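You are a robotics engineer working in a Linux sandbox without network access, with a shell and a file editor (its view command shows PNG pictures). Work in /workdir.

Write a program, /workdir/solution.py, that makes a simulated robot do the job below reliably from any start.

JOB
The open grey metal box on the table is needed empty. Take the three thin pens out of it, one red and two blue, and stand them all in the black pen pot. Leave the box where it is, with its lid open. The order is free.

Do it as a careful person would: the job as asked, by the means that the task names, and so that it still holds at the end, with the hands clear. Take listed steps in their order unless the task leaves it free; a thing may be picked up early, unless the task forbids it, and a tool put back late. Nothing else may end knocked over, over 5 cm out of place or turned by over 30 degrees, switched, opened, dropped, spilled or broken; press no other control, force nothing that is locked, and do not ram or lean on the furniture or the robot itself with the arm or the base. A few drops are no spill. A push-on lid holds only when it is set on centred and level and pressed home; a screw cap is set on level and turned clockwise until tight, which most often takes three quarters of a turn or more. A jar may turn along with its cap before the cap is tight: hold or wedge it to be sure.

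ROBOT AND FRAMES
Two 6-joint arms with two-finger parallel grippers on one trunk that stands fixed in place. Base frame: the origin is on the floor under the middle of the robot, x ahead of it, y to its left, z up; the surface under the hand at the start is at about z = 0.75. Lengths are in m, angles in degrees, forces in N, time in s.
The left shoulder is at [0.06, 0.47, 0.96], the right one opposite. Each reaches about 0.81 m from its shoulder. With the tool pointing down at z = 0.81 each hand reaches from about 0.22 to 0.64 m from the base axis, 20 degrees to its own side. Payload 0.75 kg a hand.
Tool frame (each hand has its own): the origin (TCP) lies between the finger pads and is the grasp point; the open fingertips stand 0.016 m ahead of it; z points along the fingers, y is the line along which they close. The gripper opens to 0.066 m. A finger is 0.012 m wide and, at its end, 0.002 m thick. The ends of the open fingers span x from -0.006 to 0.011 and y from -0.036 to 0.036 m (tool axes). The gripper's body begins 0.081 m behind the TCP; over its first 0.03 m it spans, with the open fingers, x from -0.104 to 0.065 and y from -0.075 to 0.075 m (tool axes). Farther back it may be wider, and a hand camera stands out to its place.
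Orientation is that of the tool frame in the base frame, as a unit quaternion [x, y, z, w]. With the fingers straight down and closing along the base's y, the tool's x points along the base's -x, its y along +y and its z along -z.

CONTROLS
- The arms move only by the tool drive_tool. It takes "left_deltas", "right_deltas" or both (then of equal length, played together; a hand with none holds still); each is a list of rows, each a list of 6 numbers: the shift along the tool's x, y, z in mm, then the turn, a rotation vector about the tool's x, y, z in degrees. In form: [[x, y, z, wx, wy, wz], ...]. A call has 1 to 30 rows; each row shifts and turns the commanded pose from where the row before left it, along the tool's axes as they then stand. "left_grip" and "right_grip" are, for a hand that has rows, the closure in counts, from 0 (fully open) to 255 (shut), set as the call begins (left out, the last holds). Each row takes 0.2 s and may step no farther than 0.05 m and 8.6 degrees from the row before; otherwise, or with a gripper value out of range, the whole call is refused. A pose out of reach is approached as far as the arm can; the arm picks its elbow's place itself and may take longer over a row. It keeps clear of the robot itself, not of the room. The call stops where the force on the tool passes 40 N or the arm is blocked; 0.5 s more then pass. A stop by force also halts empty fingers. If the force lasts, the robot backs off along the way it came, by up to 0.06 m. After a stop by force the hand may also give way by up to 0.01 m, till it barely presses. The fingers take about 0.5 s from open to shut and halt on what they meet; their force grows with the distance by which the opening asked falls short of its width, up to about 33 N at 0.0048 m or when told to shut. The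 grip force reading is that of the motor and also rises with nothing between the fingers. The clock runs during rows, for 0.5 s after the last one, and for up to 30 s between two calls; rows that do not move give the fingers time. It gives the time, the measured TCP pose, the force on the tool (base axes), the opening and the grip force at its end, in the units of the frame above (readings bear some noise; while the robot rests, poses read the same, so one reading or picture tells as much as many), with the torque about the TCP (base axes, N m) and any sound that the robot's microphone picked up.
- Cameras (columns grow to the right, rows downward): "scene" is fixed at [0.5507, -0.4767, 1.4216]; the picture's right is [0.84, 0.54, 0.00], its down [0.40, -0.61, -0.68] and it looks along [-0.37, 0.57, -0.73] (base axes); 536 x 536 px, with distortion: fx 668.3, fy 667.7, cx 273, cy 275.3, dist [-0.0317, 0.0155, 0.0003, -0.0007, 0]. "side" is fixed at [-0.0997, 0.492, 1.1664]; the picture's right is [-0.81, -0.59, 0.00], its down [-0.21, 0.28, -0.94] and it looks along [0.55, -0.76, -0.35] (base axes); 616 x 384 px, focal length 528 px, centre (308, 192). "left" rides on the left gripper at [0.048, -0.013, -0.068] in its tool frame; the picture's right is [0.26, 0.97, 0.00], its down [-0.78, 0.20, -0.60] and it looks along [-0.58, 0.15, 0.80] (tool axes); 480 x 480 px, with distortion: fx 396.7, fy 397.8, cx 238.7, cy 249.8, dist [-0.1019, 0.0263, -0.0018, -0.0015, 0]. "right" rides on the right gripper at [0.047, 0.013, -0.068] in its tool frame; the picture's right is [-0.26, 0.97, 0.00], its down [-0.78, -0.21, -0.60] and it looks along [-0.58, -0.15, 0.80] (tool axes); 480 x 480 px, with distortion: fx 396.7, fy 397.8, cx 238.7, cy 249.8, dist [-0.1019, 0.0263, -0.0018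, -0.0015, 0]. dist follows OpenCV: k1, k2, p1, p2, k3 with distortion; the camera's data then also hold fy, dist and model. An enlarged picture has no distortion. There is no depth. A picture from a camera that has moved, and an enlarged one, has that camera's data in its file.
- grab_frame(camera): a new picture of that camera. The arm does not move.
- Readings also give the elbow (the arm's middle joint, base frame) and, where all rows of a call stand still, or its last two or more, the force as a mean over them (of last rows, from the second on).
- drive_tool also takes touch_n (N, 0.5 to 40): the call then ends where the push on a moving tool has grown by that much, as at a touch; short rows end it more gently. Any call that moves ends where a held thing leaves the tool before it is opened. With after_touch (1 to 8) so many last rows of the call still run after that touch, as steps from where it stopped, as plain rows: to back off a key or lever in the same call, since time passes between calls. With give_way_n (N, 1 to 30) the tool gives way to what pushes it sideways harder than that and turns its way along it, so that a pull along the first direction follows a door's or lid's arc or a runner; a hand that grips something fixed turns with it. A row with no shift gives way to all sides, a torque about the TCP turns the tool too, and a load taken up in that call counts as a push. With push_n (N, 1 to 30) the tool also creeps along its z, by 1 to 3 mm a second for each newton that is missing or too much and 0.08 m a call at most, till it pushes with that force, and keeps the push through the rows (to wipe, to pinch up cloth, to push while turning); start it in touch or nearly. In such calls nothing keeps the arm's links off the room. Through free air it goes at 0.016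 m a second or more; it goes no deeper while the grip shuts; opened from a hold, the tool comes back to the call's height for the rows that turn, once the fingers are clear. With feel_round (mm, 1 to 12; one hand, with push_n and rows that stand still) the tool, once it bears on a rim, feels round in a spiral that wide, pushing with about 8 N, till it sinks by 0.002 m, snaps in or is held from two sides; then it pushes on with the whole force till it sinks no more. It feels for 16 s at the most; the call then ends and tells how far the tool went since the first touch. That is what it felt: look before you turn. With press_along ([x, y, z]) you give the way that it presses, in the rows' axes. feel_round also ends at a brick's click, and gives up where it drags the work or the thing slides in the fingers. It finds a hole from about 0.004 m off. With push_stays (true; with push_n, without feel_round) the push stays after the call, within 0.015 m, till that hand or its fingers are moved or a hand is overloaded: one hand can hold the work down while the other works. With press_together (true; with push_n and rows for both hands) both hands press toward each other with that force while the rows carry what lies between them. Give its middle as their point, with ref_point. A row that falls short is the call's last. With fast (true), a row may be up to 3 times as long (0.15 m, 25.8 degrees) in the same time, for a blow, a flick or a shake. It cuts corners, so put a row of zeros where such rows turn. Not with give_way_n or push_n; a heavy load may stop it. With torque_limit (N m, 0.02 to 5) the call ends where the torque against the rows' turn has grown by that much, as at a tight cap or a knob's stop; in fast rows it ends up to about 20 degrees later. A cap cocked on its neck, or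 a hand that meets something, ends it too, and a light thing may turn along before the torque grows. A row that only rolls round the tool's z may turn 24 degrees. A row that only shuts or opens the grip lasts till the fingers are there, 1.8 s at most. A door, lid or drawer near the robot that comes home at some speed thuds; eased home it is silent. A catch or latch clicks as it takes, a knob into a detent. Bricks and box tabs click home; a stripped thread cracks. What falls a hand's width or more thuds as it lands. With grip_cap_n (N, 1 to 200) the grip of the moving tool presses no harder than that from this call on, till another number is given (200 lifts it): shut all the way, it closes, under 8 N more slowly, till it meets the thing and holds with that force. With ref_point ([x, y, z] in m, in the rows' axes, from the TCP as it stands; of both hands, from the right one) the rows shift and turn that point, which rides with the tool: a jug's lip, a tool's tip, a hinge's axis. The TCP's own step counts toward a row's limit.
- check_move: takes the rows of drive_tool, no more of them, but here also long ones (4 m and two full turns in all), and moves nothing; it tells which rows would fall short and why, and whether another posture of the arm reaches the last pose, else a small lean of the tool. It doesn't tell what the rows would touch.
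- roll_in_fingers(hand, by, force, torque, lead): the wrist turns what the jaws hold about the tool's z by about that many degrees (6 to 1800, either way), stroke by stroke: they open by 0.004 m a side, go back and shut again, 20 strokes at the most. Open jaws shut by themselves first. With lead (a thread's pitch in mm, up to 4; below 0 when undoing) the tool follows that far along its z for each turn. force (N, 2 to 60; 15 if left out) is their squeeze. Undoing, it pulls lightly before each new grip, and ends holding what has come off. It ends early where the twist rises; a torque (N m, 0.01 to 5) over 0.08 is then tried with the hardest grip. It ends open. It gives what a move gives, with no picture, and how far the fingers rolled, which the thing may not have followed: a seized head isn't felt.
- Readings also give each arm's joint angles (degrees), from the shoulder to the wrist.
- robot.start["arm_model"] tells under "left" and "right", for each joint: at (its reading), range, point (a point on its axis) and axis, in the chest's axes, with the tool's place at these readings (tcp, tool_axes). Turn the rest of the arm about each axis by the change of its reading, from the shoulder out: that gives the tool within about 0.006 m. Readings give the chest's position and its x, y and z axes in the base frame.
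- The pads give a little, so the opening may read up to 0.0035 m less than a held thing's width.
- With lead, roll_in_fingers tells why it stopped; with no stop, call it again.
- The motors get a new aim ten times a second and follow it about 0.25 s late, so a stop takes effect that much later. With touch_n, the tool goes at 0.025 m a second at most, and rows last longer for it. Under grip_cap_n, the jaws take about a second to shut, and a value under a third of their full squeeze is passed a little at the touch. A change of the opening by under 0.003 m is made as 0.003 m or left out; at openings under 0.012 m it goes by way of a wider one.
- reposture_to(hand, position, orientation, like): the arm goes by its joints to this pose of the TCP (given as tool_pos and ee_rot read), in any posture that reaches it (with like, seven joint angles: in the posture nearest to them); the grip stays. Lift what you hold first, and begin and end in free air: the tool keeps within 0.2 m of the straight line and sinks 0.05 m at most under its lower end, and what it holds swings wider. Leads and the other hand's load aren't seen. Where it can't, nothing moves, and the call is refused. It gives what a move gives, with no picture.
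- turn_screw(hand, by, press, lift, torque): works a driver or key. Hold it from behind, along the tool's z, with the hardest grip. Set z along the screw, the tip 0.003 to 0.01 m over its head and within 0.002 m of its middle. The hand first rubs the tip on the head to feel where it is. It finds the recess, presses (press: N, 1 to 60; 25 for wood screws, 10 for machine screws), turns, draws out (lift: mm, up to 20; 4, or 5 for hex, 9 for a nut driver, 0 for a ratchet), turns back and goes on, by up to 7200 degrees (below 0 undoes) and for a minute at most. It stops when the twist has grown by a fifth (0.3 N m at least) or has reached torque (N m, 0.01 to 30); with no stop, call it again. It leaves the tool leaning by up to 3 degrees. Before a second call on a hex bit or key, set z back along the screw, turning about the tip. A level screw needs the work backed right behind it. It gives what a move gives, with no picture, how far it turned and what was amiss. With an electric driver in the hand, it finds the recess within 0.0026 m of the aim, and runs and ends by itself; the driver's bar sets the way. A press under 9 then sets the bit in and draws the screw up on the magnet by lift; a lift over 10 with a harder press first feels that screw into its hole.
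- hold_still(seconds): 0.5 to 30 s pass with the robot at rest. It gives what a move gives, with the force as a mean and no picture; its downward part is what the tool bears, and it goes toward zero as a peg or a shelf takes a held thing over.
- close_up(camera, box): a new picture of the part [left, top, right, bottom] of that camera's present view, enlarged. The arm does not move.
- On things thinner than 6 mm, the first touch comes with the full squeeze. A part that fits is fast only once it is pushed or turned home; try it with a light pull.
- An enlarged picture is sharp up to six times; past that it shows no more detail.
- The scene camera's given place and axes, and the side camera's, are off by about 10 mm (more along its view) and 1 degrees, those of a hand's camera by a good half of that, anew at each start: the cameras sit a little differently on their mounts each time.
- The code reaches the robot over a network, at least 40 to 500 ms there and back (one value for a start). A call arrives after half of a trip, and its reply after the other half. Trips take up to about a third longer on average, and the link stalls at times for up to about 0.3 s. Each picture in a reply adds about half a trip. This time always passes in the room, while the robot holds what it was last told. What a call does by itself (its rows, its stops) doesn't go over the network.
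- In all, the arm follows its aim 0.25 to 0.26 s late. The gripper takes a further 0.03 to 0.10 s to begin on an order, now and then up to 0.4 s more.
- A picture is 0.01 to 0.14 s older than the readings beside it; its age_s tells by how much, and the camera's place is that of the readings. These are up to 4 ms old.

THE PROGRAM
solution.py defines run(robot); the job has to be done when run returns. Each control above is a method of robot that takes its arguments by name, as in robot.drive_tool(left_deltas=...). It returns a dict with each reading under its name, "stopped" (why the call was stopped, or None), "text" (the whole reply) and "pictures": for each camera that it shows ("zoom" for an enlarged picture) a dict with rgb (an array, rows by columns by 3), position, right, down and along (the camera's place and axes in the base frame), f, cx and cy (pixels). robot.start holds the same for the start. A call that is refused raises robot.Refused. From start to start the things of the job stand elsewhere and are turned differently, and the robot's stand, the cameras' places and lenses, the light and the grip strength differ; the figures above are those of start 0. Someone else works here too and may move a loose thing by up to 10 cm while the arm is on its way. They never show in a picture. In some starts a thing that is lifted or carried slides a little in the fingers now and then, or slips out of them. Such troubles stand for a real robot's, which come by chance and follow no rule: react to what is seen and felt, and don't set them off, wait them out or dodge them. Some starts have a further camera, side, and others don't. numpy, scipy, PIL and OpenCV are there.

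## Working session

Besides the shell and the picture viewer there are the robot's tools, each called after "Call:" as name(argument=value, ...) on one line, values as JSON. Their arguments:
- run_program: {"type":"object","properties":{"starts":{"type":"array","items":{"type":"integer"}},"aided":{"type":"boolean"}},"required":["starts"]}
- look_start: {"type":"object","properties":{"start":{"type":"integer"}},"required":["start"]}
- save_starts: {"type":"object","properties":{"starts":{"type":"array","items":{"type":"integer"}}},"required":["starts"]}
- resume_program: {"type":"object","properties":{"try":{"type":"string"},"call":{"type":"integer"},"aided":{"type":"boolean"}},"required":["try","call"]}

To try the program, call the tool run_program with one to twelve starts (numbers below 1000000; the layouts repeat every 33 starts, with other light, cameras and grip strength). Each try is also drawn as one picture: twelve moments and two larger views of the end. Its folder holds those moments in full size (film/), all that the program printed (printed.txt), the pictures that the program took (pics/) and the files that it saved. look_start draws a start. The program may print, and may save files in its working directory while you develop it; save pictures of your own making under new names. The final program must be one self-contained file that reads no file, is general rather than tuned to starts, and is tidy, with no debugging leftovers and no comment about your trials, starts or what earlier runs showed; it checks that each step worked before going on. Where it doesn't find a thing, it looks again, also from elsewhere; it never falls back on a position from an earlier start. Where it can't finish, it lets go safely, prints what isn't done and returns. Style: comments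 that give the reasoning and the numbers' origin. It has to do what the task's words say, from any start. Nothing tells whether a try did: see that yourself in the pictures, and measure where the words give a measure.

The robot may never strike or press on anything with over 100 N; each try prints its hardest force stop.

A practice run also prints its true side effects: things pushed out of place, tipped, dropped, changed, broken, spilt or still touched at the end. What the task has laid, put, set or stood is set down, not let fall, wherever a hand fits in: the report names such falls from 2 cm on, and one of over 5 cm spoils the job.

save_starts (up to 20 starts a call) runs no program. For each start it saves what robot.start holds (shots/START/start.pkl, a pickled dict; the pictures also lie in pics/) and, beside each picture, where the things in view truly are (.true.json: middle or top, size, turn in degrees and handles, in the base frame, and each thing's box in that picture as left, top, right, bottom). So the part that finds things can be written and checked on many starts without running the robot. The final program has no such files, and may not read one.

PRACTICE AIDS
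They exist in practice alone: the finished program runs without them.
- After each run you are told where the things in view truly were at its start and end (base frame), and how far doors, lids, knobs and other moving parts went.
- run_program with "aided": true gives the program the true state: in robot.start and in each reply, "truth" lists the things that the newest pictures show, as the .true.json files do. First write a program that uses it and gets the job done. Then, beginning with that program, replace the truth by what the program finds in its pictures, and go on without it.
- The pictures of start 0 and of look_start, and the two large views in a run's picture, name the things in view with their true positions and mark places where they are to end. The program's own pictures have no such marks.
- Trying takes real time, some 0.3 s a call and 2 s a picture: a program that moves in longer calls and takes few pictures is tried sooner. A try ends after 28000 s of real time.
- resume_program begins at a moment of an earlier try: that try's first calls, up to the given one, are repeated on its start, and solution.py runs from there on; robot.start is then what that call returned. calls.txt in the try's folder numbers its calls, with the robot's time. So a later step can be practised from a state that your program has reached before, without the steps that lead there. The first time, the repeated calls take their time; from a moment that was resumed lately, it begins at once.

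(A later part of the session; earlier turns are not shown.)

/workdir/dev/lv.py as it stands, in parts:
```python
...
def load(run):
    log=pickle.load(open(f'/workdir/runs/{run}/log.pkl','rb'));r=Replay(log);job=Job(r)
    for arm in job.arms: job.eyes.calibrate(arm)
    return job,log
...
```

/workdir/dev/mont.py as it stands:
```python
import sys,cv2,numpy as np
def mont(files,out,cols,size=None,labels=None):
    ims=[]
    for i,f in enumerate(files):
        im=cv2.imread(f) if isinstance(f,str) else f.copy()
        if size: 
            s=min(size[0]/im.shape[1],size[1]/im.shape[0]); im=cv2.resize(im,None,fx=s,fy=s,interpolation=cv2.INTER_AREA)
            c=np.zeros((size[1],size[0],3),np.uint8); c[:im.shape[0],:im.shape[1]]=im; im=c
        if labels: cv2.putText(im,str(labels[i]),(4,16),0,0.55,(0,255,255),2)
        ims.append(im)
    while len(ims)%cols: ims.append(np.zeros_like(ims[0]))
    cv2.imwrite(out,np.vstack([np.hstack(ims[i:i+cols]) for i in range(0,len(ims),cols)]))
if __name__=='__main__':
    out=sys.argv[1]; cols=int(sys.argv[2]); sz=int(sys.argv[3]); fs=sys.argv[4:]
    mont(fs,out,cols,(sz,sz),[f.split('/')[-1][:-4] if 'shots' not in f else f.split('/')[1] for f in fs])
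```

```bash
cd /workdir && sed -n '/^\[138 t=327\] sweep/,/TROUBLE/p' runs/020_start0/say.txt | cut -c1-190; grep "INPOT" runs/020_start0/say.txt | tail -4 | cut -c1-250; python - <<'EOF'
import pickle
log=pickle.load(open('/workdir/runs/020_start0/log.pkl','rb'))
for i in list(range(134,156))+list(range(161,180)):
    T=log[i][2].get('truth') or []
    o=[(t['name'][-3:],t['centre'],t['yaw'],t['tilt']) for t in T if t['name'] in('pen','cash box') and t['centre'][2]<0.8]
    if o and i%2==0: print(i,o)
EOF
cd runs; python ../dev/mont.py /tmp/m.png 4 380 020_start0/v135.jpg 020_start0/v137.jpg 020_start0/v19[5-9].jpg 020_start10/v06[1-2].jpg 020_start10/v10[0-9].jpg
```

```text
[138 t=327] sweep 
   gap@139 left 0.019 -> 0.018
   go@140 left n3 p [384.9 -43.6 791.5] err [ 1.  -3.2  2.3] dq [-0.1  0.2 -0.7 -0.2  0.1  0.1] q [-55  47  73 -17  35 -42] lead [-0.5  0.2 -0.  -0.  -0.9  0. ] F [-9.3, 14.0, 5.0] gap 0.018
   go@141 left n1 p [388.  -49.5 781. ] err [ 2.3 -3.2  3.2] dq [ 0.1  0.2 -1.  -0.1  0.4  0.1] q [-55  50  70 -17  36 -42] lead [-0.5  0.2 -0.   0.7 -0.9 -0.5] F [-12.3, 19.4, 4.9] gap 0.01
   go@142 left n1 p [391.1 -53.5 771.6] err [ 3.7 -1.8  4.4] dq [ 0.2  0.  -0.9  0.2  0.5 -0.2] q [-55  52  68 -16  36 -43] lead [-0.5  0.2 -0.   0.7 -0.9 -0.5] F [-9.4, 15.6, 7.1] gap 0.017
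   go@143 left n1 p [390.6 -54.3 769.8] err [ 3.2 -2.6  2.2] dq [ 0.2  0.2 -0.7 -0.4 -0.1  0.3] q [-55  52  68 -17  35 -42] lead [-0.5  0.2  0.5 -0.  -0.9  0. ] F [-10.2, 14.8, 5.8] gap 0.01
   go@144 left n3 p [389.1 -48.1 770.9] err [ 1.7 -5.7  5.1] dq [-0.2  0.2 -1.2  0.   0.2 -0.6] q [-56  52  65  -9  41 -49] lead [-0.5  0.2 -0.   0.7  0.  -0.5] F [-6.0, 10.1, 4.7] gap 0.018
   go@145 left n3 p [389.3 -36.1 772.1] err [ 1.9 -3.   5.2] dq [ 0.  -0.1 -0.9 -0.1  0.5 -0.1] q [-56  53  63  -4  47 -52] lead [-0.5  0.2 -0.   0.7  0.  -0.5] F [-10.2, 18.4, 5.4] gap 0.01
   go@146 left n3 p [388.7 -23.2 769.9] err [ 1.3 -2.4  1.8] dq [-0.   0.3 -0.9 -0.   0.4  0.2] q [-57  54  59   2  55 -55] lead [-0.5  0.2 -0.   0.7  0.  -0.5] F [-10.7, 17.5, 3.6] gap 0.01
   go@147 left n1 p [388.9 -23.4 769.4] err [ 1.5 -2.5  3.5] dq [ 0.   0.2 -1.1 -0.2  0.7  0.3] q [-57  55  59   2  55 -55] lead [-0.5  0.2  0.5  0.7 -0.9 -0.5] F [-11.3, 17.9, 8.4] gap 0.01
   gap@148 left 0.018 -> 0.0184
   go@149 left n1 p [389.  -23.6 769.4] err [ 1.6 -2.7  4. ] dq [ 0.   0.2 -1.2 -0.2  0.8  0.4] q [-57  55  59   2  56 -55] lead [-0.5  0.2  0.5  0.7 -0.9 -0.5] F [-11.5, 18.3, 8.8] gap 0.01
   gap@150 left 0 -> 0.0
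[150] TROUBLE there is no pen in the left hand
   INPOT 1 of 2 [('red', array([ 378.9, -156.2,  812.6]), 39, -102)]
   INPOT 2 of 2 [('red', array([ 380.6, -150.7,  812.6]), 43, -96), ('blue', array([ 375.5, -134.1,  811.6]), 42, -104)]
   INPOT 2 of 2 [('red', array([ 382.7, -158.2,  812.3]), 35, 166), ('blue', array([ 387.5, -144.4,  811.6]), 35, 162)]
   INPOT 3 of 2 [('red', array([ 382.3, -156.8,  813. ]), 40, -73), ('blue', array([ 378.5, -141.6,  812. ]), 32, -81), ('blue', array([ 396.6, -153.6,  813.2]), 34, -78)]
134 [('pen', [0.4, -0.065, 0.758], -1.0, 54), ('box', [0.402, 0.049, 0.776], -90.0, 0)]
136 [('pen', [0.4, -0.065, 0.758], -1.0, 54), ('box', [0.402, 0.049, 0.776], -90.0, 0)]
138 [('pen', [0.4, -0.065, 0.758], -1.0, 54), ('box', [0.402, 0.049, 0.776], -90.0, 0)]
140 [('pen', [0.4, -0.065, 0.758], -1.0, 54), ('box', [0.402, 0.049, 0.776], -90.0, 0)]
142 [('pen', [0.402, -0.07, 0.758], 0.0, 54), ('box', [0.402, 0.045, 0.776], -89.0, 0)]
144 [('pen', [0.402, -0.069, 0.758], 0.0, 32), ('box', [0.402, 0.045, 0.776], -89.0, 0)]
146 [('pen', [0.402, -0.061, 0.76], 0.0, 54), ('box', [0.402, 0.045, 0.776], -89.0, 0)]
148 [('pen', [0.402, -0.061, 0.76], 0.0, 54), ('box', [0.402, 0.045, 0.776], -89.0, 0)]
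150 [('pen', [0.402, -0.061, 0.76], 0.0, 54), ('box', [0.402, 0.044, 0.776], -89.0, 0)]
152 [('pen', [0.401, -0.06, 0.76], 0.0, 54), ('box', [0.402, 0.046, 0.776], -89.0, 0)]
154 [('pen', [0.401, -0.06, 0.76], 0.0, 54)]
162 [('pen', [0.401, -0.06, 0.76], 0.0, 54), ('box', [0.402, 0.046, 0.776], -89.0, 0)]
164 [('pen', [0.401, -0.06, 0.76], 0.0, 54), ('box', [0.402, 0.046, 0.776], -89.0, 0)]
166 [('pen', [0.401, -0.06, 0.76], 0.0, 54), ('box', [0.402, 0.046, 0.776], -89.0, 0)]
168 [('pen', [0.402, -0.064, 0.76], 0.0, 54), ('box', [0.402, 0.046, 0.776], -89.0, 0)]
170 [('pen', [0.401, -0.064, 0.76], 0.0, 54), ('box', [0.402, 0.046, 0.776], -89.0, 0)]
172 [('pen', [0.401, -0.064, 0.76], 0.0, 54), ('box', [0.402, 0.046, 0.776], -89.0, 0)]
174 [('pen', [0.401, -0.064, 0.76], 0.0, 54), ('box', [0.402, 0.046, 0.776], -89.0, 0)]
176 [('pen', [0.401, -0.064, 0.76], 0.0, 54), ('box', [0.402, 0.046, 0.776], -89.0, 0)]
178 [('pen', [0.401, -0.064, 0.76], 0.0, 54)][ WARN:0@0.009] global loadsave.cpp:275 findDecoder imread_('020_start0/v135.jpg'): can't open/read file: check file path/integrity
Traceback (most recent call last):
  File "/workdir/runs/../dev/mont.py", line 15, in <module>
    mont(fs,out,cols,(sz,sz),[f.split('/')[-1][:-4] if 'shots' not in f else f.split('/')[1] for f in fs])
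    ~~~~^^^^^^^^^^^^^^^^^^^^^^^^^^^^^^^^^^^^^^^^^^^^^^^^^^^^^^^^^^^^^^^^^^^^^^^^^^^^^^^^^^^^^^^^^^^^^^^^^^
  File "/workdir/runs/../dev/mont.py", line 7, in mont
    s=min(size[0]/im.shape[1],size[1]/im.shape[0]); im=cv2.resize(im,None,fx=s,fy=s,interpolation=cv2.INTER_AREA)
                  ^^^^^^^^
AttributeError: 'NoneType' object has no attribute 'shape'
```

View /tmp/m.png

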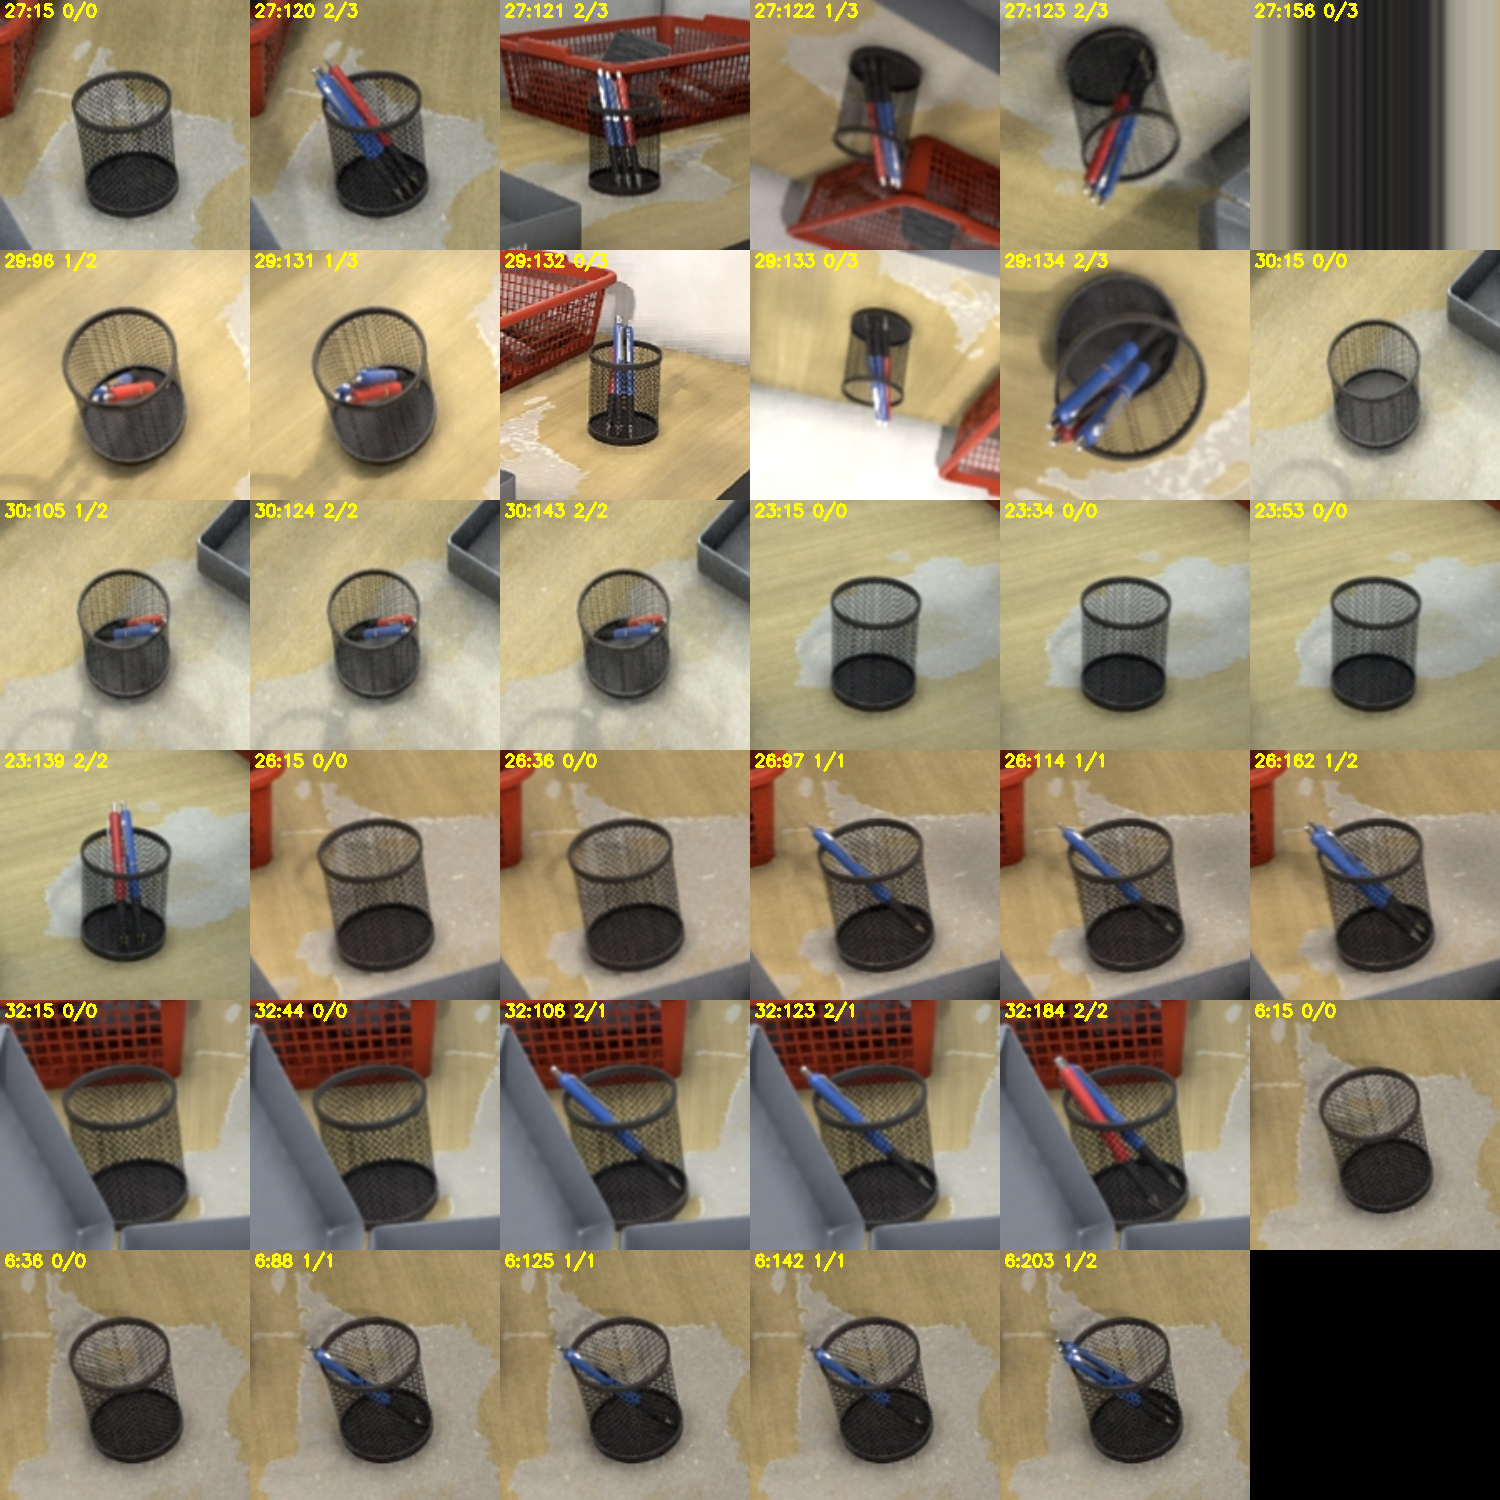

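```bash
cd /workdir; ls dev dev/src; cat dev/build.sh; wc -l dev/src/*; cat dev/src/a_head.py
```

```text
dev:
build.sh
c1.py
colors.py
e1.py
e2.py
e3.py
errmodel.py
fake.py
final_v1.py
fingerfit.py
fingerfit2.py
lay.py
lib0.py
lv.py
mkexp.py
mont.py
mounts.pkl
mounts2.pkl
mt.pkl
mv.py
penfit.py
poseerr.pkl
rect.py
say.sh
shape.pkl
src
src_v1
src_v2
src_v3
src_v4
summ.py
t1.py
t10.py
t11.py
t12.py
t13.py
t14.py
t15.py
t16.py
t2.py
t3.py
t4.py
t5.py
t6.py
t7.py
t8.py
t9.py
truepose.py
vt.py

dev/src:
a_head.py
b_vision.py
c_arm.py
d_plan.py
e_job.py
z_dev.py
#!/bin/sh
cd /workdir
if [ "$1" = final ]; then cat dev/src/[a-e]_*.py > solution.py; else cat dev/src/[a-e]_*.py dev/src/z_dev.py | sed "s/@@STRESS@@/$1/" > solution.py; fi
python -m py_compile solution.py && wc -l solution.py
  112 dev/src/a_head.py
  342 dev/src/b_vision.py
  139 dev/src/c_arm.py
  302 dev/src/d_plan.py
  643 dev/src/e_job.py
  126 dev/src/z_dev.py
 1664 total
"""Move the three pens from the open box into the pen pot.

Lengths are in metres and angles in radians. A pose is six numbers: x, y, z, roll,
pitch, yaw. Sizes of things were measured in calibrated pictures of them; where they
stand is always found anew.
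"""
import copy
import itertools
from collections import Counter, namedtuple

import cv2
import numpy as np
from scipy.ndimage import map_coordinates
from scipy.spatial.transform import Rotation

DEG = np.pi / 180
X, Y, Z = np.eye(3)
TABLE = 0.75

# The box: its origin is on the table under its middle, its x points at the hinge.
BOX_HALF = np.array([0.085, 0.125])
BOX_RIM, BOX_FLOOR, BOX_WALL = 0.053, 0.004, 0.003
HINGE = np.array([0.085, 0.0, BOX_RIM])
LID_UP = np.array([np.sin(15 * DEG), 0.0, np.cos(15 * DEG)])  # it stands open by 105 deg
LID_BACK = np.cross(Y, LID_UP)
LID_LENGTH, LID_DEPTH, LID_HANDLE = 0.171, 0.025, 0.012

# The pot: its origin is on the table under its middle.
POT_RADIUS, POT_WALL, POT_RIM, POT_FLOOR = 0.040, 0.003, 0.098, 0.004

# A pen: its origin is its middle, its x points at the tip. Marks are places along x.
PEN_RADIUS, PEN_HALF = 0.005, 0.071
BARREL_START, RING, BARREL_END, GRIP_END = -0.061, -0.012, 0.0199, 0.052
PEN_CORNERS = np.array(list(itertools.product((-1, 1), repeat=3))) * [PEN_HALF, PEN_RADIUS, PEN_RADIUS]
PENS = Counter(red=1, blue=2)


def unit(v):
    return v / np.linalg.norm(v, axis=-1, keepdims=True)


def turn(axis, angle):
    """Rotation matrices about an axis, for one angle or an array of them."""
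    angle = np.asarray(angle, float)[..., None, None]
    cross = np.cross(np.eye(3), axis)
    return np.eye(3) + np.sin(angle) * cross + (1 - np.cos(angle)) * (cross @ cross)


def axes_of(pose):
    return turn(Z, pose[..., 5]) @ turn(Y, pose[..., 4]) @ turn(X, pose[..., 3])


def frame(position, axes):
    """Homogeneous transforms from positions and rotation matrices."""
    result = np.zeros(np.broadcast_shapes(np.shape(position)[:-1], np.shape(axes)[:-2]) + (4, 4))
    result[..., :3, :3], result[..., :3, 3], result[..., 3, 3] = axes, position, 1
    return result


def frame_of(pose):
    return frame(pose[..., :3], axes_of(pose))


def shifted(frames, shift):
    return frame(frames[..., :3, 3] + shift, frames[..., :3, :3])


def backed_off(tools, distance):
    return shifted(tools, -distance * tools[..., :3, 2])


def are_near(one, other, distance, angle):
    between = np.linalg.inv(one) @ other
    return np.linalg.norm(between[:3, 3]) < distance and Rotation.from_matrix(between[:3, :3]).magnitude() < angle


def carried(frames, points):
    return points @ frames[..., :3, :3].swapaxes(-1, -2) + frames[..., None, :3, 3]


def to_world(pose, points):
    return pose[:3] + points @ axes_of(pose).T


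def to_local(pose, points):
    return (points - pose[:3]) @ axes_of(pose)


def block_distance(*spans):
    """Signed distance from a block, given (coordinate, low, high) for each of its axes."""
    excess = [np.maximum(low - value, value - high) for value, low, high in spans]
    return np.sqrt(sum(np.maximum(each, 0) ** 2 for each in excess)) + np.minimum(np.max(excess, 0), 0)


def box_distance(points):
    """Signed distance from the box's walls and lid, for points in the box's frame."""
    x, y, z = np.moveaxis(points, -1, 0)
    outside = np.maximum(abs(x) - BOX_HALF[0], abs(y) - BOX_HALF[1])
    walls = block_distance((outside, -BOX_WALL, 0), (z, -1, BOX_RIM))
    lid = block_distance((points @ LID_BACK - HINGE @ LID_BACK, 0, LID_DEPTH), (y, -BOX_HALF[1], BOX_HALF[1]),
                         (points @ LID_UP - HINGE @ LID_UP, 0, LID_LENGTH + LID_HANDLE))
    return np.minimum(walls, lid)


def pot_distance(points):
    x, y, z = np.moveaxis(points, -1, 0)
    return block_distance((np.hypot(x, y), POT_RADIUS - POT_WALL, POT_RADIUS), (z, -1, POT_RIM))


def pen_distance(points):
    x, y, z = np.moveaxis(points, -1, 0)
    return np.sqrt(np.maximum(abs(x) - PEN_HALF, 0) ** 2 + y * y + z * z) - PEN_RADIUS
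```

```bash
cd /workdir; cat dev/src/b_vision.py
```

```text
# ---------------------------------------------------------------------------- seeing

class Belief:
    """Joint Gaussian estimate of the poses of things and of the errors of cameras."""

    def __init__(self):
        self.slots, self.mean, self.cov = {}, np.zeros(0), np.zeros((0, 0))

    def __contains__(self, name):
        return name in self.slots

    def __getitem__(self, name):
        return self.mean[self.slots[name]]

    def start(self, name, mean, sigma):
        """Set a pose anew, independent of all others."""
        if name not in self:
            self.slots[name] = len(self.mean) + np.arange(6)
            self.mean, self.cov = np.pad(self.mean, (0, 6)), np.pad(self.cov, (0, 6))
        self.fade(name, 0.0, sigma)
        self.mean[self.slots[name]] = mean

    def fade(self, name, keep, sigma):
        """Keep only a share of what is known of an error whose whole spread is sigma."""
        slot = self.slots[name]
        self.mean[slot] *= keep
        self.cov[slot] *= keep
        self.cov[:, slot] *= keep
        self.cov[slot, slot] += (1 - keep ** 2) * np.square(sigma)

    def loosen(self, name, sigma):
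        """Allow for a shift since the last look."""
        self.cov[self.slots[name], self.slots[name]] += np.square(sigma)

    def pair(self, camera, thing):
        index = np.r_[self.slots[camera], self.slots[thing]]
        return index, self.mean[index], self.cov[np.ix_(index, index)]

    def absorb(self, camera, thing, match):
        """Take over a fit of one camera and one thing; all else follows by correlation."""
        index, mean, cov = self.pair(camera, thing)
        gain = np.linalg.solve(cov, self.cov[index]).T
        self.mean = self.mean + gain @ (match.mean - mean)
        self.cov = self.cov + gain @ (match.cov - cov) @ gain.T


# Each kind of edge: the channel it shows in, whether it is a line rather than a step down,
# and the response that counts as a clear one (a few times that of grain and wood).
EDGES = {
    'dark step': ('dark', False, 0.05),
    'dark line': ('dark', True, 0.03),
    'light line': ('light', True, 0.012),
    'grey step': ('grey', False, 0.04),
    'red step': ('red', False, 0.04),
    'blue step': ('blue', False, 0.04),
    'red gap': ('not red', True, 0.03),
    'blue gap': ('not blue', True, 0.03),
}


class View:
    """An undistorted picture. Its camera's error turns about the pivot."""

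    def __init__(self, picture, camera, eye, axes, pivot):
        self.camera, self.eye, self.axes, self.pivot = camera, eye, axes, pivot
        self.lens = np.array([[picture['f'], 0, picture['cx']],
                              [0, picture.get('fy', picture['f']), picture['cy']], [0, 0, 1]])
        rgb = np.asarray(picture['rgb'], np.float32)
        self.rgb = cv2.undistort(rgb, self.lens, np.array(picture.get('dist', np.zeros(5)), float))
        self.open = np.pad(np.ones(np.array(rgb.shape[:2]) - 8, np.uint8), 4)
        self.cache = {}
        red, green, blue = self.rgb.transpose(2, 0, 1)
        # Ratios do not change with light and shade; the added counts quieten dark grain.
        self.channels = {
            'dark': -np.log(self.rgb.mean(2) + 10),
            'light': np.log(blue + 10),  # the wood is dark in blue, the box's rim is not
            'grey': np.log((blue + 10) / (red + 10)),
            'red': (red - green) / (red + green + 20),
            'blue': (blue - red) / (blue + red + 20),
        }
        for colour in PENS:
            self.channels['not ' + colour] = -self.channels[colour]

    def within(self, base):
        """The same view, with its camera's place given in another frame."""
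        view, back = copy.copy(self), np.linalg.inv(base)
        view.eye, view.pivot = carried(back, np.array([self.eye, self.pivot]))
        view.axes = back[:3, :3] @ self.axes
        return view

    def true_pose(self, error):
        rotation = axes_of(error)
        return self.pivot + error[..., :3] + rotation @ (self.eye - self.pivot), rotation @ self.axes

    def pixels(self, state, points):
        """Project a thing's points. A state is the camera's error, then the thing's pose."""
        eye, axes = self.true_pose(state[..., :6])
        lens = axes @ self.lens.T
        seen = points @ (axes_of(state[..., 6:]).swapaxes(-1, -2) @ lens) \
            + (state[..., 6:9] - eye)[..., None, :] @ lens
        return seen[..., :2] / np.maximum(seen[..., 2:], 1e-3)

    def coloured(self, colour):
        # Barrels read 0.25 and more, table and box 0.14 at most.
        return (cv2.GaussianBlur(self.channels[colour], (0, 0), 0.7) > 0.2) * self.open

    def cover(self, pixels, margin=5):
        """Leave out the part of the picture within and just round these pixels."""
        hull = cv2.convexHull(np.clip(pixels, -3000, 3000).astype(np.int32))
        cv2.fillConvexPoly(self.open, hull, 0)
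        cv2.polylines(self.open, [hull], True, 0, 2 * margin + 1)

    def slopes(self, kind, blur):
        """Derivatives of an edge's channel, scaled so that 1 is a clear edge."""
        if (kind, blur) not in self.cache:
            channel, is_line, clear = EDGES[kind]
            dy, dx = np.gradient(cv2.GaussianBlur(self.channels[channel], (0, 0), blur) / clear)
            (dxy, dxx), dyy = np.gradient(dx), np.gradient(dy, axis=0)
            self.cache[kind, blur] = np.array([dxx, dxy, dyy]) * blur ** 2 if is_line else np.array([dx, dy]) * blur
        return self.cache[kind, blur]

    def nearby(self, kind, blur, reach):
        """The clearest edge within reach of each second pixel, for 16 headings."""
        if (kind, blur, 0) not in self.cache:
            layers = (support(response(self.slopes(kind, blur), np.cos(angle), np.sin(angle))) * self.open
                      for angle in np.arange(16, dtype=np.float32) * np.float32(np.pi / 8))
            self.cache[kind, blur, 0] = [cv2.dilate(layer, np.ones((2, 2)))[::2, ::2].copy() for layer in layers]
        size = 2 * round(reach / 2) + 1
        return np.array([cv2.dilate(layer, np.ones((size, size))) for layer in self.cache[kind, blur, 0]])


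def lookup(image, pixels, order=0):
    return map_coordinates(image, [pixels[..., 1], pixels[..., 0]], order=order)


def response(slopes, nx, ny):
    """How strongly an edge with this normal shows, less what shows across it."""
    if len(slopes) == 2:
        dx, dy = slopes
        return -(nx * dx + ny * dy) - abs(nx * dy - ny * dx)
    dxx, dxy, dyy = slopes
    bend = nx * nx * dxx + 2 * nx * ny * dxy + ny * ny * dyy
    return -bend - abs(dxx + dyy - bend)


def support(strength):
    return np.tanh(np.maximum(strength, 0))


class Outline:
    """Sample points on a thing's edges, in its own frame, as they show from an eye."""

    def __init__(self, eye, detail=0.001):
        self.eye, self.detail, self.kinds = eye, detail, np.zeros(0, str)
        self.points, self.along = np.zeros((0, 3)), np.zeros((0, 3))

    def add(self, kind, points, along, outward):
        # Directions are stored so that the outside lies to their right in the picture.
        side = np.sign((np.cross(points - self.eye, along) * outward).sum(-1, keepdims=True) + 1e-12)
        self.points = np.r_[self.points, points]
        self.along = np.r_[self.along, side * along]
        self.kinds = np.r_[self.kinds, [kind] * len(points)]

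    def line(self, kind, start, end, count, outward):
        self.add(kind, np.linspace(start, end, count), unit(end - start), outward)

    def without(self, hidden):
        self.points, self.along, self.kinds = self.points[~hidden], self.along[~hidden], self.kinds[~hidden]
        return self


# The share tells how much of what should show was found; the score also grows with its amount.
Match = namedtuple('Match', 'score share mean cov')


class Matcher:
    """Lays a thing's outline on a view, starting from a Gaussian guess of the state.

    States are handled as draws: departures from the guess in units of its spread.
    """

    def __init__(self, view, shape, mean, cov):
        self.view, self.shape, self.mean, self.root = view, shape, mean, np.linalg.cholesky(cov)
        self.trace(np.zeros(12))
        pixel = np.linalg.norm(self.outline.eye) / view.lens[0, 0]
        self.blur = float(np.clip(round(2 * self.outline.detail / pixel) / 2, 1, 4))

    def best(self, samples):
        """Score random states on widened edges, then draw the best ones onto the edges."""
        draws = [np.zeros(12)]
        if len(self.outline.points):
            draws += list(self.search(samples)[:20:4])
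        return max(map(self.refine, draws), key=lambda match: match.score)

    def trace(self, draw):
        state = self.mean + self.root @ draw
        self.outline = self.shape(to_local(state[6:], self.view.true_pose(state[:6])[0]), state[6:])

    def pixels(self, draws, ahead=0.0):
        return self.view.pixels(self.mean + draws @ self.root.T,
                                self.outline.points + ahead * self.outline.along)

    def place(self, draws):
        at = self.pixels(draws)
        step = self.pixels(draws, 1e-4) - at
        return at, unit(np.stack([-step[..., 1], step[..., 0]], -1) + 1e-12)

    def motion(self, draw):
        return (self.pixels(draw + 1e-3 * np.eye(12)) - self.pixels(draw)) / 1e-3

    def score(self, found, at, draws):
        # Neighbouring points are far from independent, so each counts for half only.
        return 0.5 * ((found - 0.3) * lookup(self.view.open, at)).sum(-1) - 0.5 * (draws ** 2).sum(-1)

    def search(self, samples):
        kinds, blur = self.outline.kinds, self.blur
        # Only those directions of the state are searched that shift the outline visibly.
        motion = self.motion(np.zeros(12)).reshape(12, -1)
        variance, directions = np.linalg.eigh(motion @ motion.T / len(kinds))
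        spread = np.sqrt(np.maximum(variance, 1e-9))
        random, draws = np.random.default_rng(0), np.zeros((1, 12))
        for count, scatter, width in ((samples, np.inf, 4.0), (2000, 4, 2.4), (1000, 2, 1.2)):
            size = np.minimum(1.4, scatter * blur / spread) * (spread > blur)
            draws = np.resize(draws[:40], (count, 12)) + (random.normal(size=(count, 12)) * size) @ directions.T
            at, normal = self.place(draws)
            heading = np.round(np.arctan2(normal[..., 1], normal[..., 0]) * 8 / np.pi) % 16
            found = np.zeros(heading.shape)
            for kind in set(kinds):
                chosen = kinds == kind
                found[:, chosen] = map_coordinates(
                    self.view.nearby(kind, blur, width * blur),
                    [heading[:, chosen], at[:, chosen, 1] / 2, at[:, chosen, 0] / 2], order=0)
            draws = draws[np.argsort(-self.score(found, at, draws))]
        return draws

    def measure(self, draw, reach):
        """For each point: its pixel and normal, how far off its edge lies, and how clear that is."""
        at, normal = self.place(draw)
        offsets = np.linspace(-reach, reach, 25)
        probes = at[:, None] + offsets[:, None] * normal[:, None]
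        strength = np.zeros(probes.shape[:2])
        for kind in set(self.outline.kinds):
            chosen = self.outline.kinds == kind
            slopes = [lookup(layer, probes[chosen], 1) for layer in self.view.slopes(kind, self.blur)]
            strength[chosen] = response(slopes, normal[chosen, :1], normal[chosen, 1:])
        peaks = (strength > np.roll(strength, 1, 1)) & (strength >= np.roll(strength, -1, 1))
        peaks[:, [0, -1]] = False
        merit = peaks * lookup(self.view.open, probes) * support(strength / 2) * np.exp(-(offsets / reach) ** 2)
        best = merit.argmax(1)
        return at, normal, offsets[best], support(strength[np.arange(len(at)), best]) * merit.any(1)

    def refine(self, draw):
        self.trace(draw)
        for reach in np.array([5, 4, 3, 2, 1.5]) * self.blur:
            _, normal, offset, found = self.measure(draw, reach)
            jacobian = (self.motion(draw) * normal).sum(-1).T
            step = np.zeros(12)
            for _ in range(4):  # Cauchy weights keep stray edges from pulling the fit
                weight = found ** 2 / (self.blur ** 2 + 3 * (offset - jacobian @ step) ** 2)
                information = jacobian.T @ (weight[:, None] * jacobian) + np.eye(12)
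                step = np.linalg.solve(information, jacobian.T @ (weight * offset) - draw)
            draw = draw + step
        at, _, _, found = self.measure(draw, 1.2 * self.blur)
        return Match(self.score(found, at, draw), found.sum() / max(lookup(self.view.open, at).sum(), 1),
                     self.mean + self.root @ draw, self.root @ np.linalg.solve(information, self.root.T))


def behind_box(points, eye):
    """Which points the box hides from the eye, both given in the box's frame."""
    steps = np.arange(0.008, 0.25, 0.003)
    rays = points[:, None] + unit(eye - points)[:, None] * steps[:, None]
    return ((box_distance(rays) < 0.0005) & (steps < np.linalg.norm(eye - points, axis=1)[:, None])).any(1)


def finger_edges(gap, side):
    """A finger's two tip corners and the directions in which its edges run back (tool axes)."""
    return (np.array([0.0096, side * (gap / 2 + 0.0002), 0.0170]), np.array([0.187, side * 0.478, -1]),
            np.array([-0.0005, side * (gap / 2 - 0.0001), 0.0161]), np.array([-0.369, side * 0.104, -1]))


def finger_outline(eye, gap):
    outline = Outline(eye)
    for side in (1, -1):
        front, front_edge, back, back_edge = finger_edges(gap, side)
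        outline.line('dark step', front + 0.002 * front_edge, front + 0.03 * front_edge, 14, X + side * Y)
        outline.line('dark step', back + 0.002 * back_edge, back + 0.04 * back_edge, 14, -X - side * Y)
        outline.line('dark step', 0.85 * front + 0.15 * back, 0.15 * front + 0.85 * back, 10, Z)
    return outline


def box_outline(eye):
    outline = Outline(eye)
    for out, run in ((X, Y), (-X, Y), (Y, X), (-Y, X)):
        far, half = abs(out[:2]) @ BOX_HALF, run * (run[:2] @ BOX_HALF - 0.014)  # corners are round
        count = round(np.linalg.norm(half) / 0.005)
        outside = eye @ out > far
        edges = [('light line', far - 0.0025, BOX_RIM), ('grey step', far - 0.0013, 0.005 if outside else BOX_RIM)]
        if not outside:
            edges.append(('light line', far - 0.008, 0.0078))  # the glint where floor meets wall
        for kind, offset, height in edges:
            middle = out * offset + Z * height
            outline.line(kind, middle - half, middle + half, count, out - Z * outside)
    for out in (Y, -Y):
        foot = HINGE + out * BOX_HALF[1]
        ends = 0.014 * LID_UP, (LID_LENGTH - 0.014) * LID_UP
        outline.line('light line', *(foot - 0.002 * out + end for end in ends), 10, out)
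        foot = foot - 0.0015 * out + LID_BACK * (LID_DEPTH - 0.005) * (eye @ out > BOX_HALF[1])
        outline.line('grey step', *(foot + end for end in ends), 10, out)
    return outline.without(behind_box(outline.points, eye))


def pot_outline(eye):
    outline = Outline(eye, detail=0.002)  # blurs the mesh, and makes a line of the rim's band
    out = turn(Z, np.arange(48) * 2 * np.pi / 48) @ X
    along = np.cross(Z, out)
    outline.add('dark line', out * (POT_RADIUS - 0.0008) + Z * (POT_RIM - 0.0043), along, out)
    # The foot is a solid band: its outline runs below on the near side and above on the far one.
    height = np.where(out @ eye < POT_RADIUS, 0.0096, 0.001)
    outline.add('dark step', out * POT_RADIUS + Z * height[:, None], along, out)
    for side in (1, -1):
        out = turn(Z, side * np.arccos(min(POT_RADIUS / np.hypot(*eye[:2]), 1))) @ unit(eye * [1, 1, 0])
        flank = out * (POT_RADIUS - 0.0008)
        outline.line('dark step', flank + 0.02 * Z, flank + 0.08 * Z, int(10 * unit(eye) @ unit(eye * [1, 1, 0])) + 1, out)
    return outline


def pen_outline(eye, colour):
    outline = Outline(eye)
    facing = unit(eye * [0, 1, 1])
    across = np.cross(X, facing)
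    for out in (across, -across):
        edge = out * PEN_RADIUS * 0.97
        outline.line(colour + ' step', edge + X * (BARREL_START + 0.008), edge + X * (BARREL_END - 0.003), 16, out)
        outline.line('dark step', edge + X * (BARREL_END + 0.005), edge + X * (GRIP_END - 0.005), 7, out)
    # Only the marks across the pen tell how far along it lies, so they get many points.
    angle = np.linspace(-0.5, 0.5, 7)[:, None]
    arc = PEN_RADIUS * (facing * np.cos(angle) + across * np.sin(angle))
    for kind, place in ((colour + ' step', BARREL_END), (colour + ' gap', RING), ('dark step', GRIP_END)):
        outline.add(kind, arc + X * place, np.cross(X, unit(arc)), X)
    return outline
```

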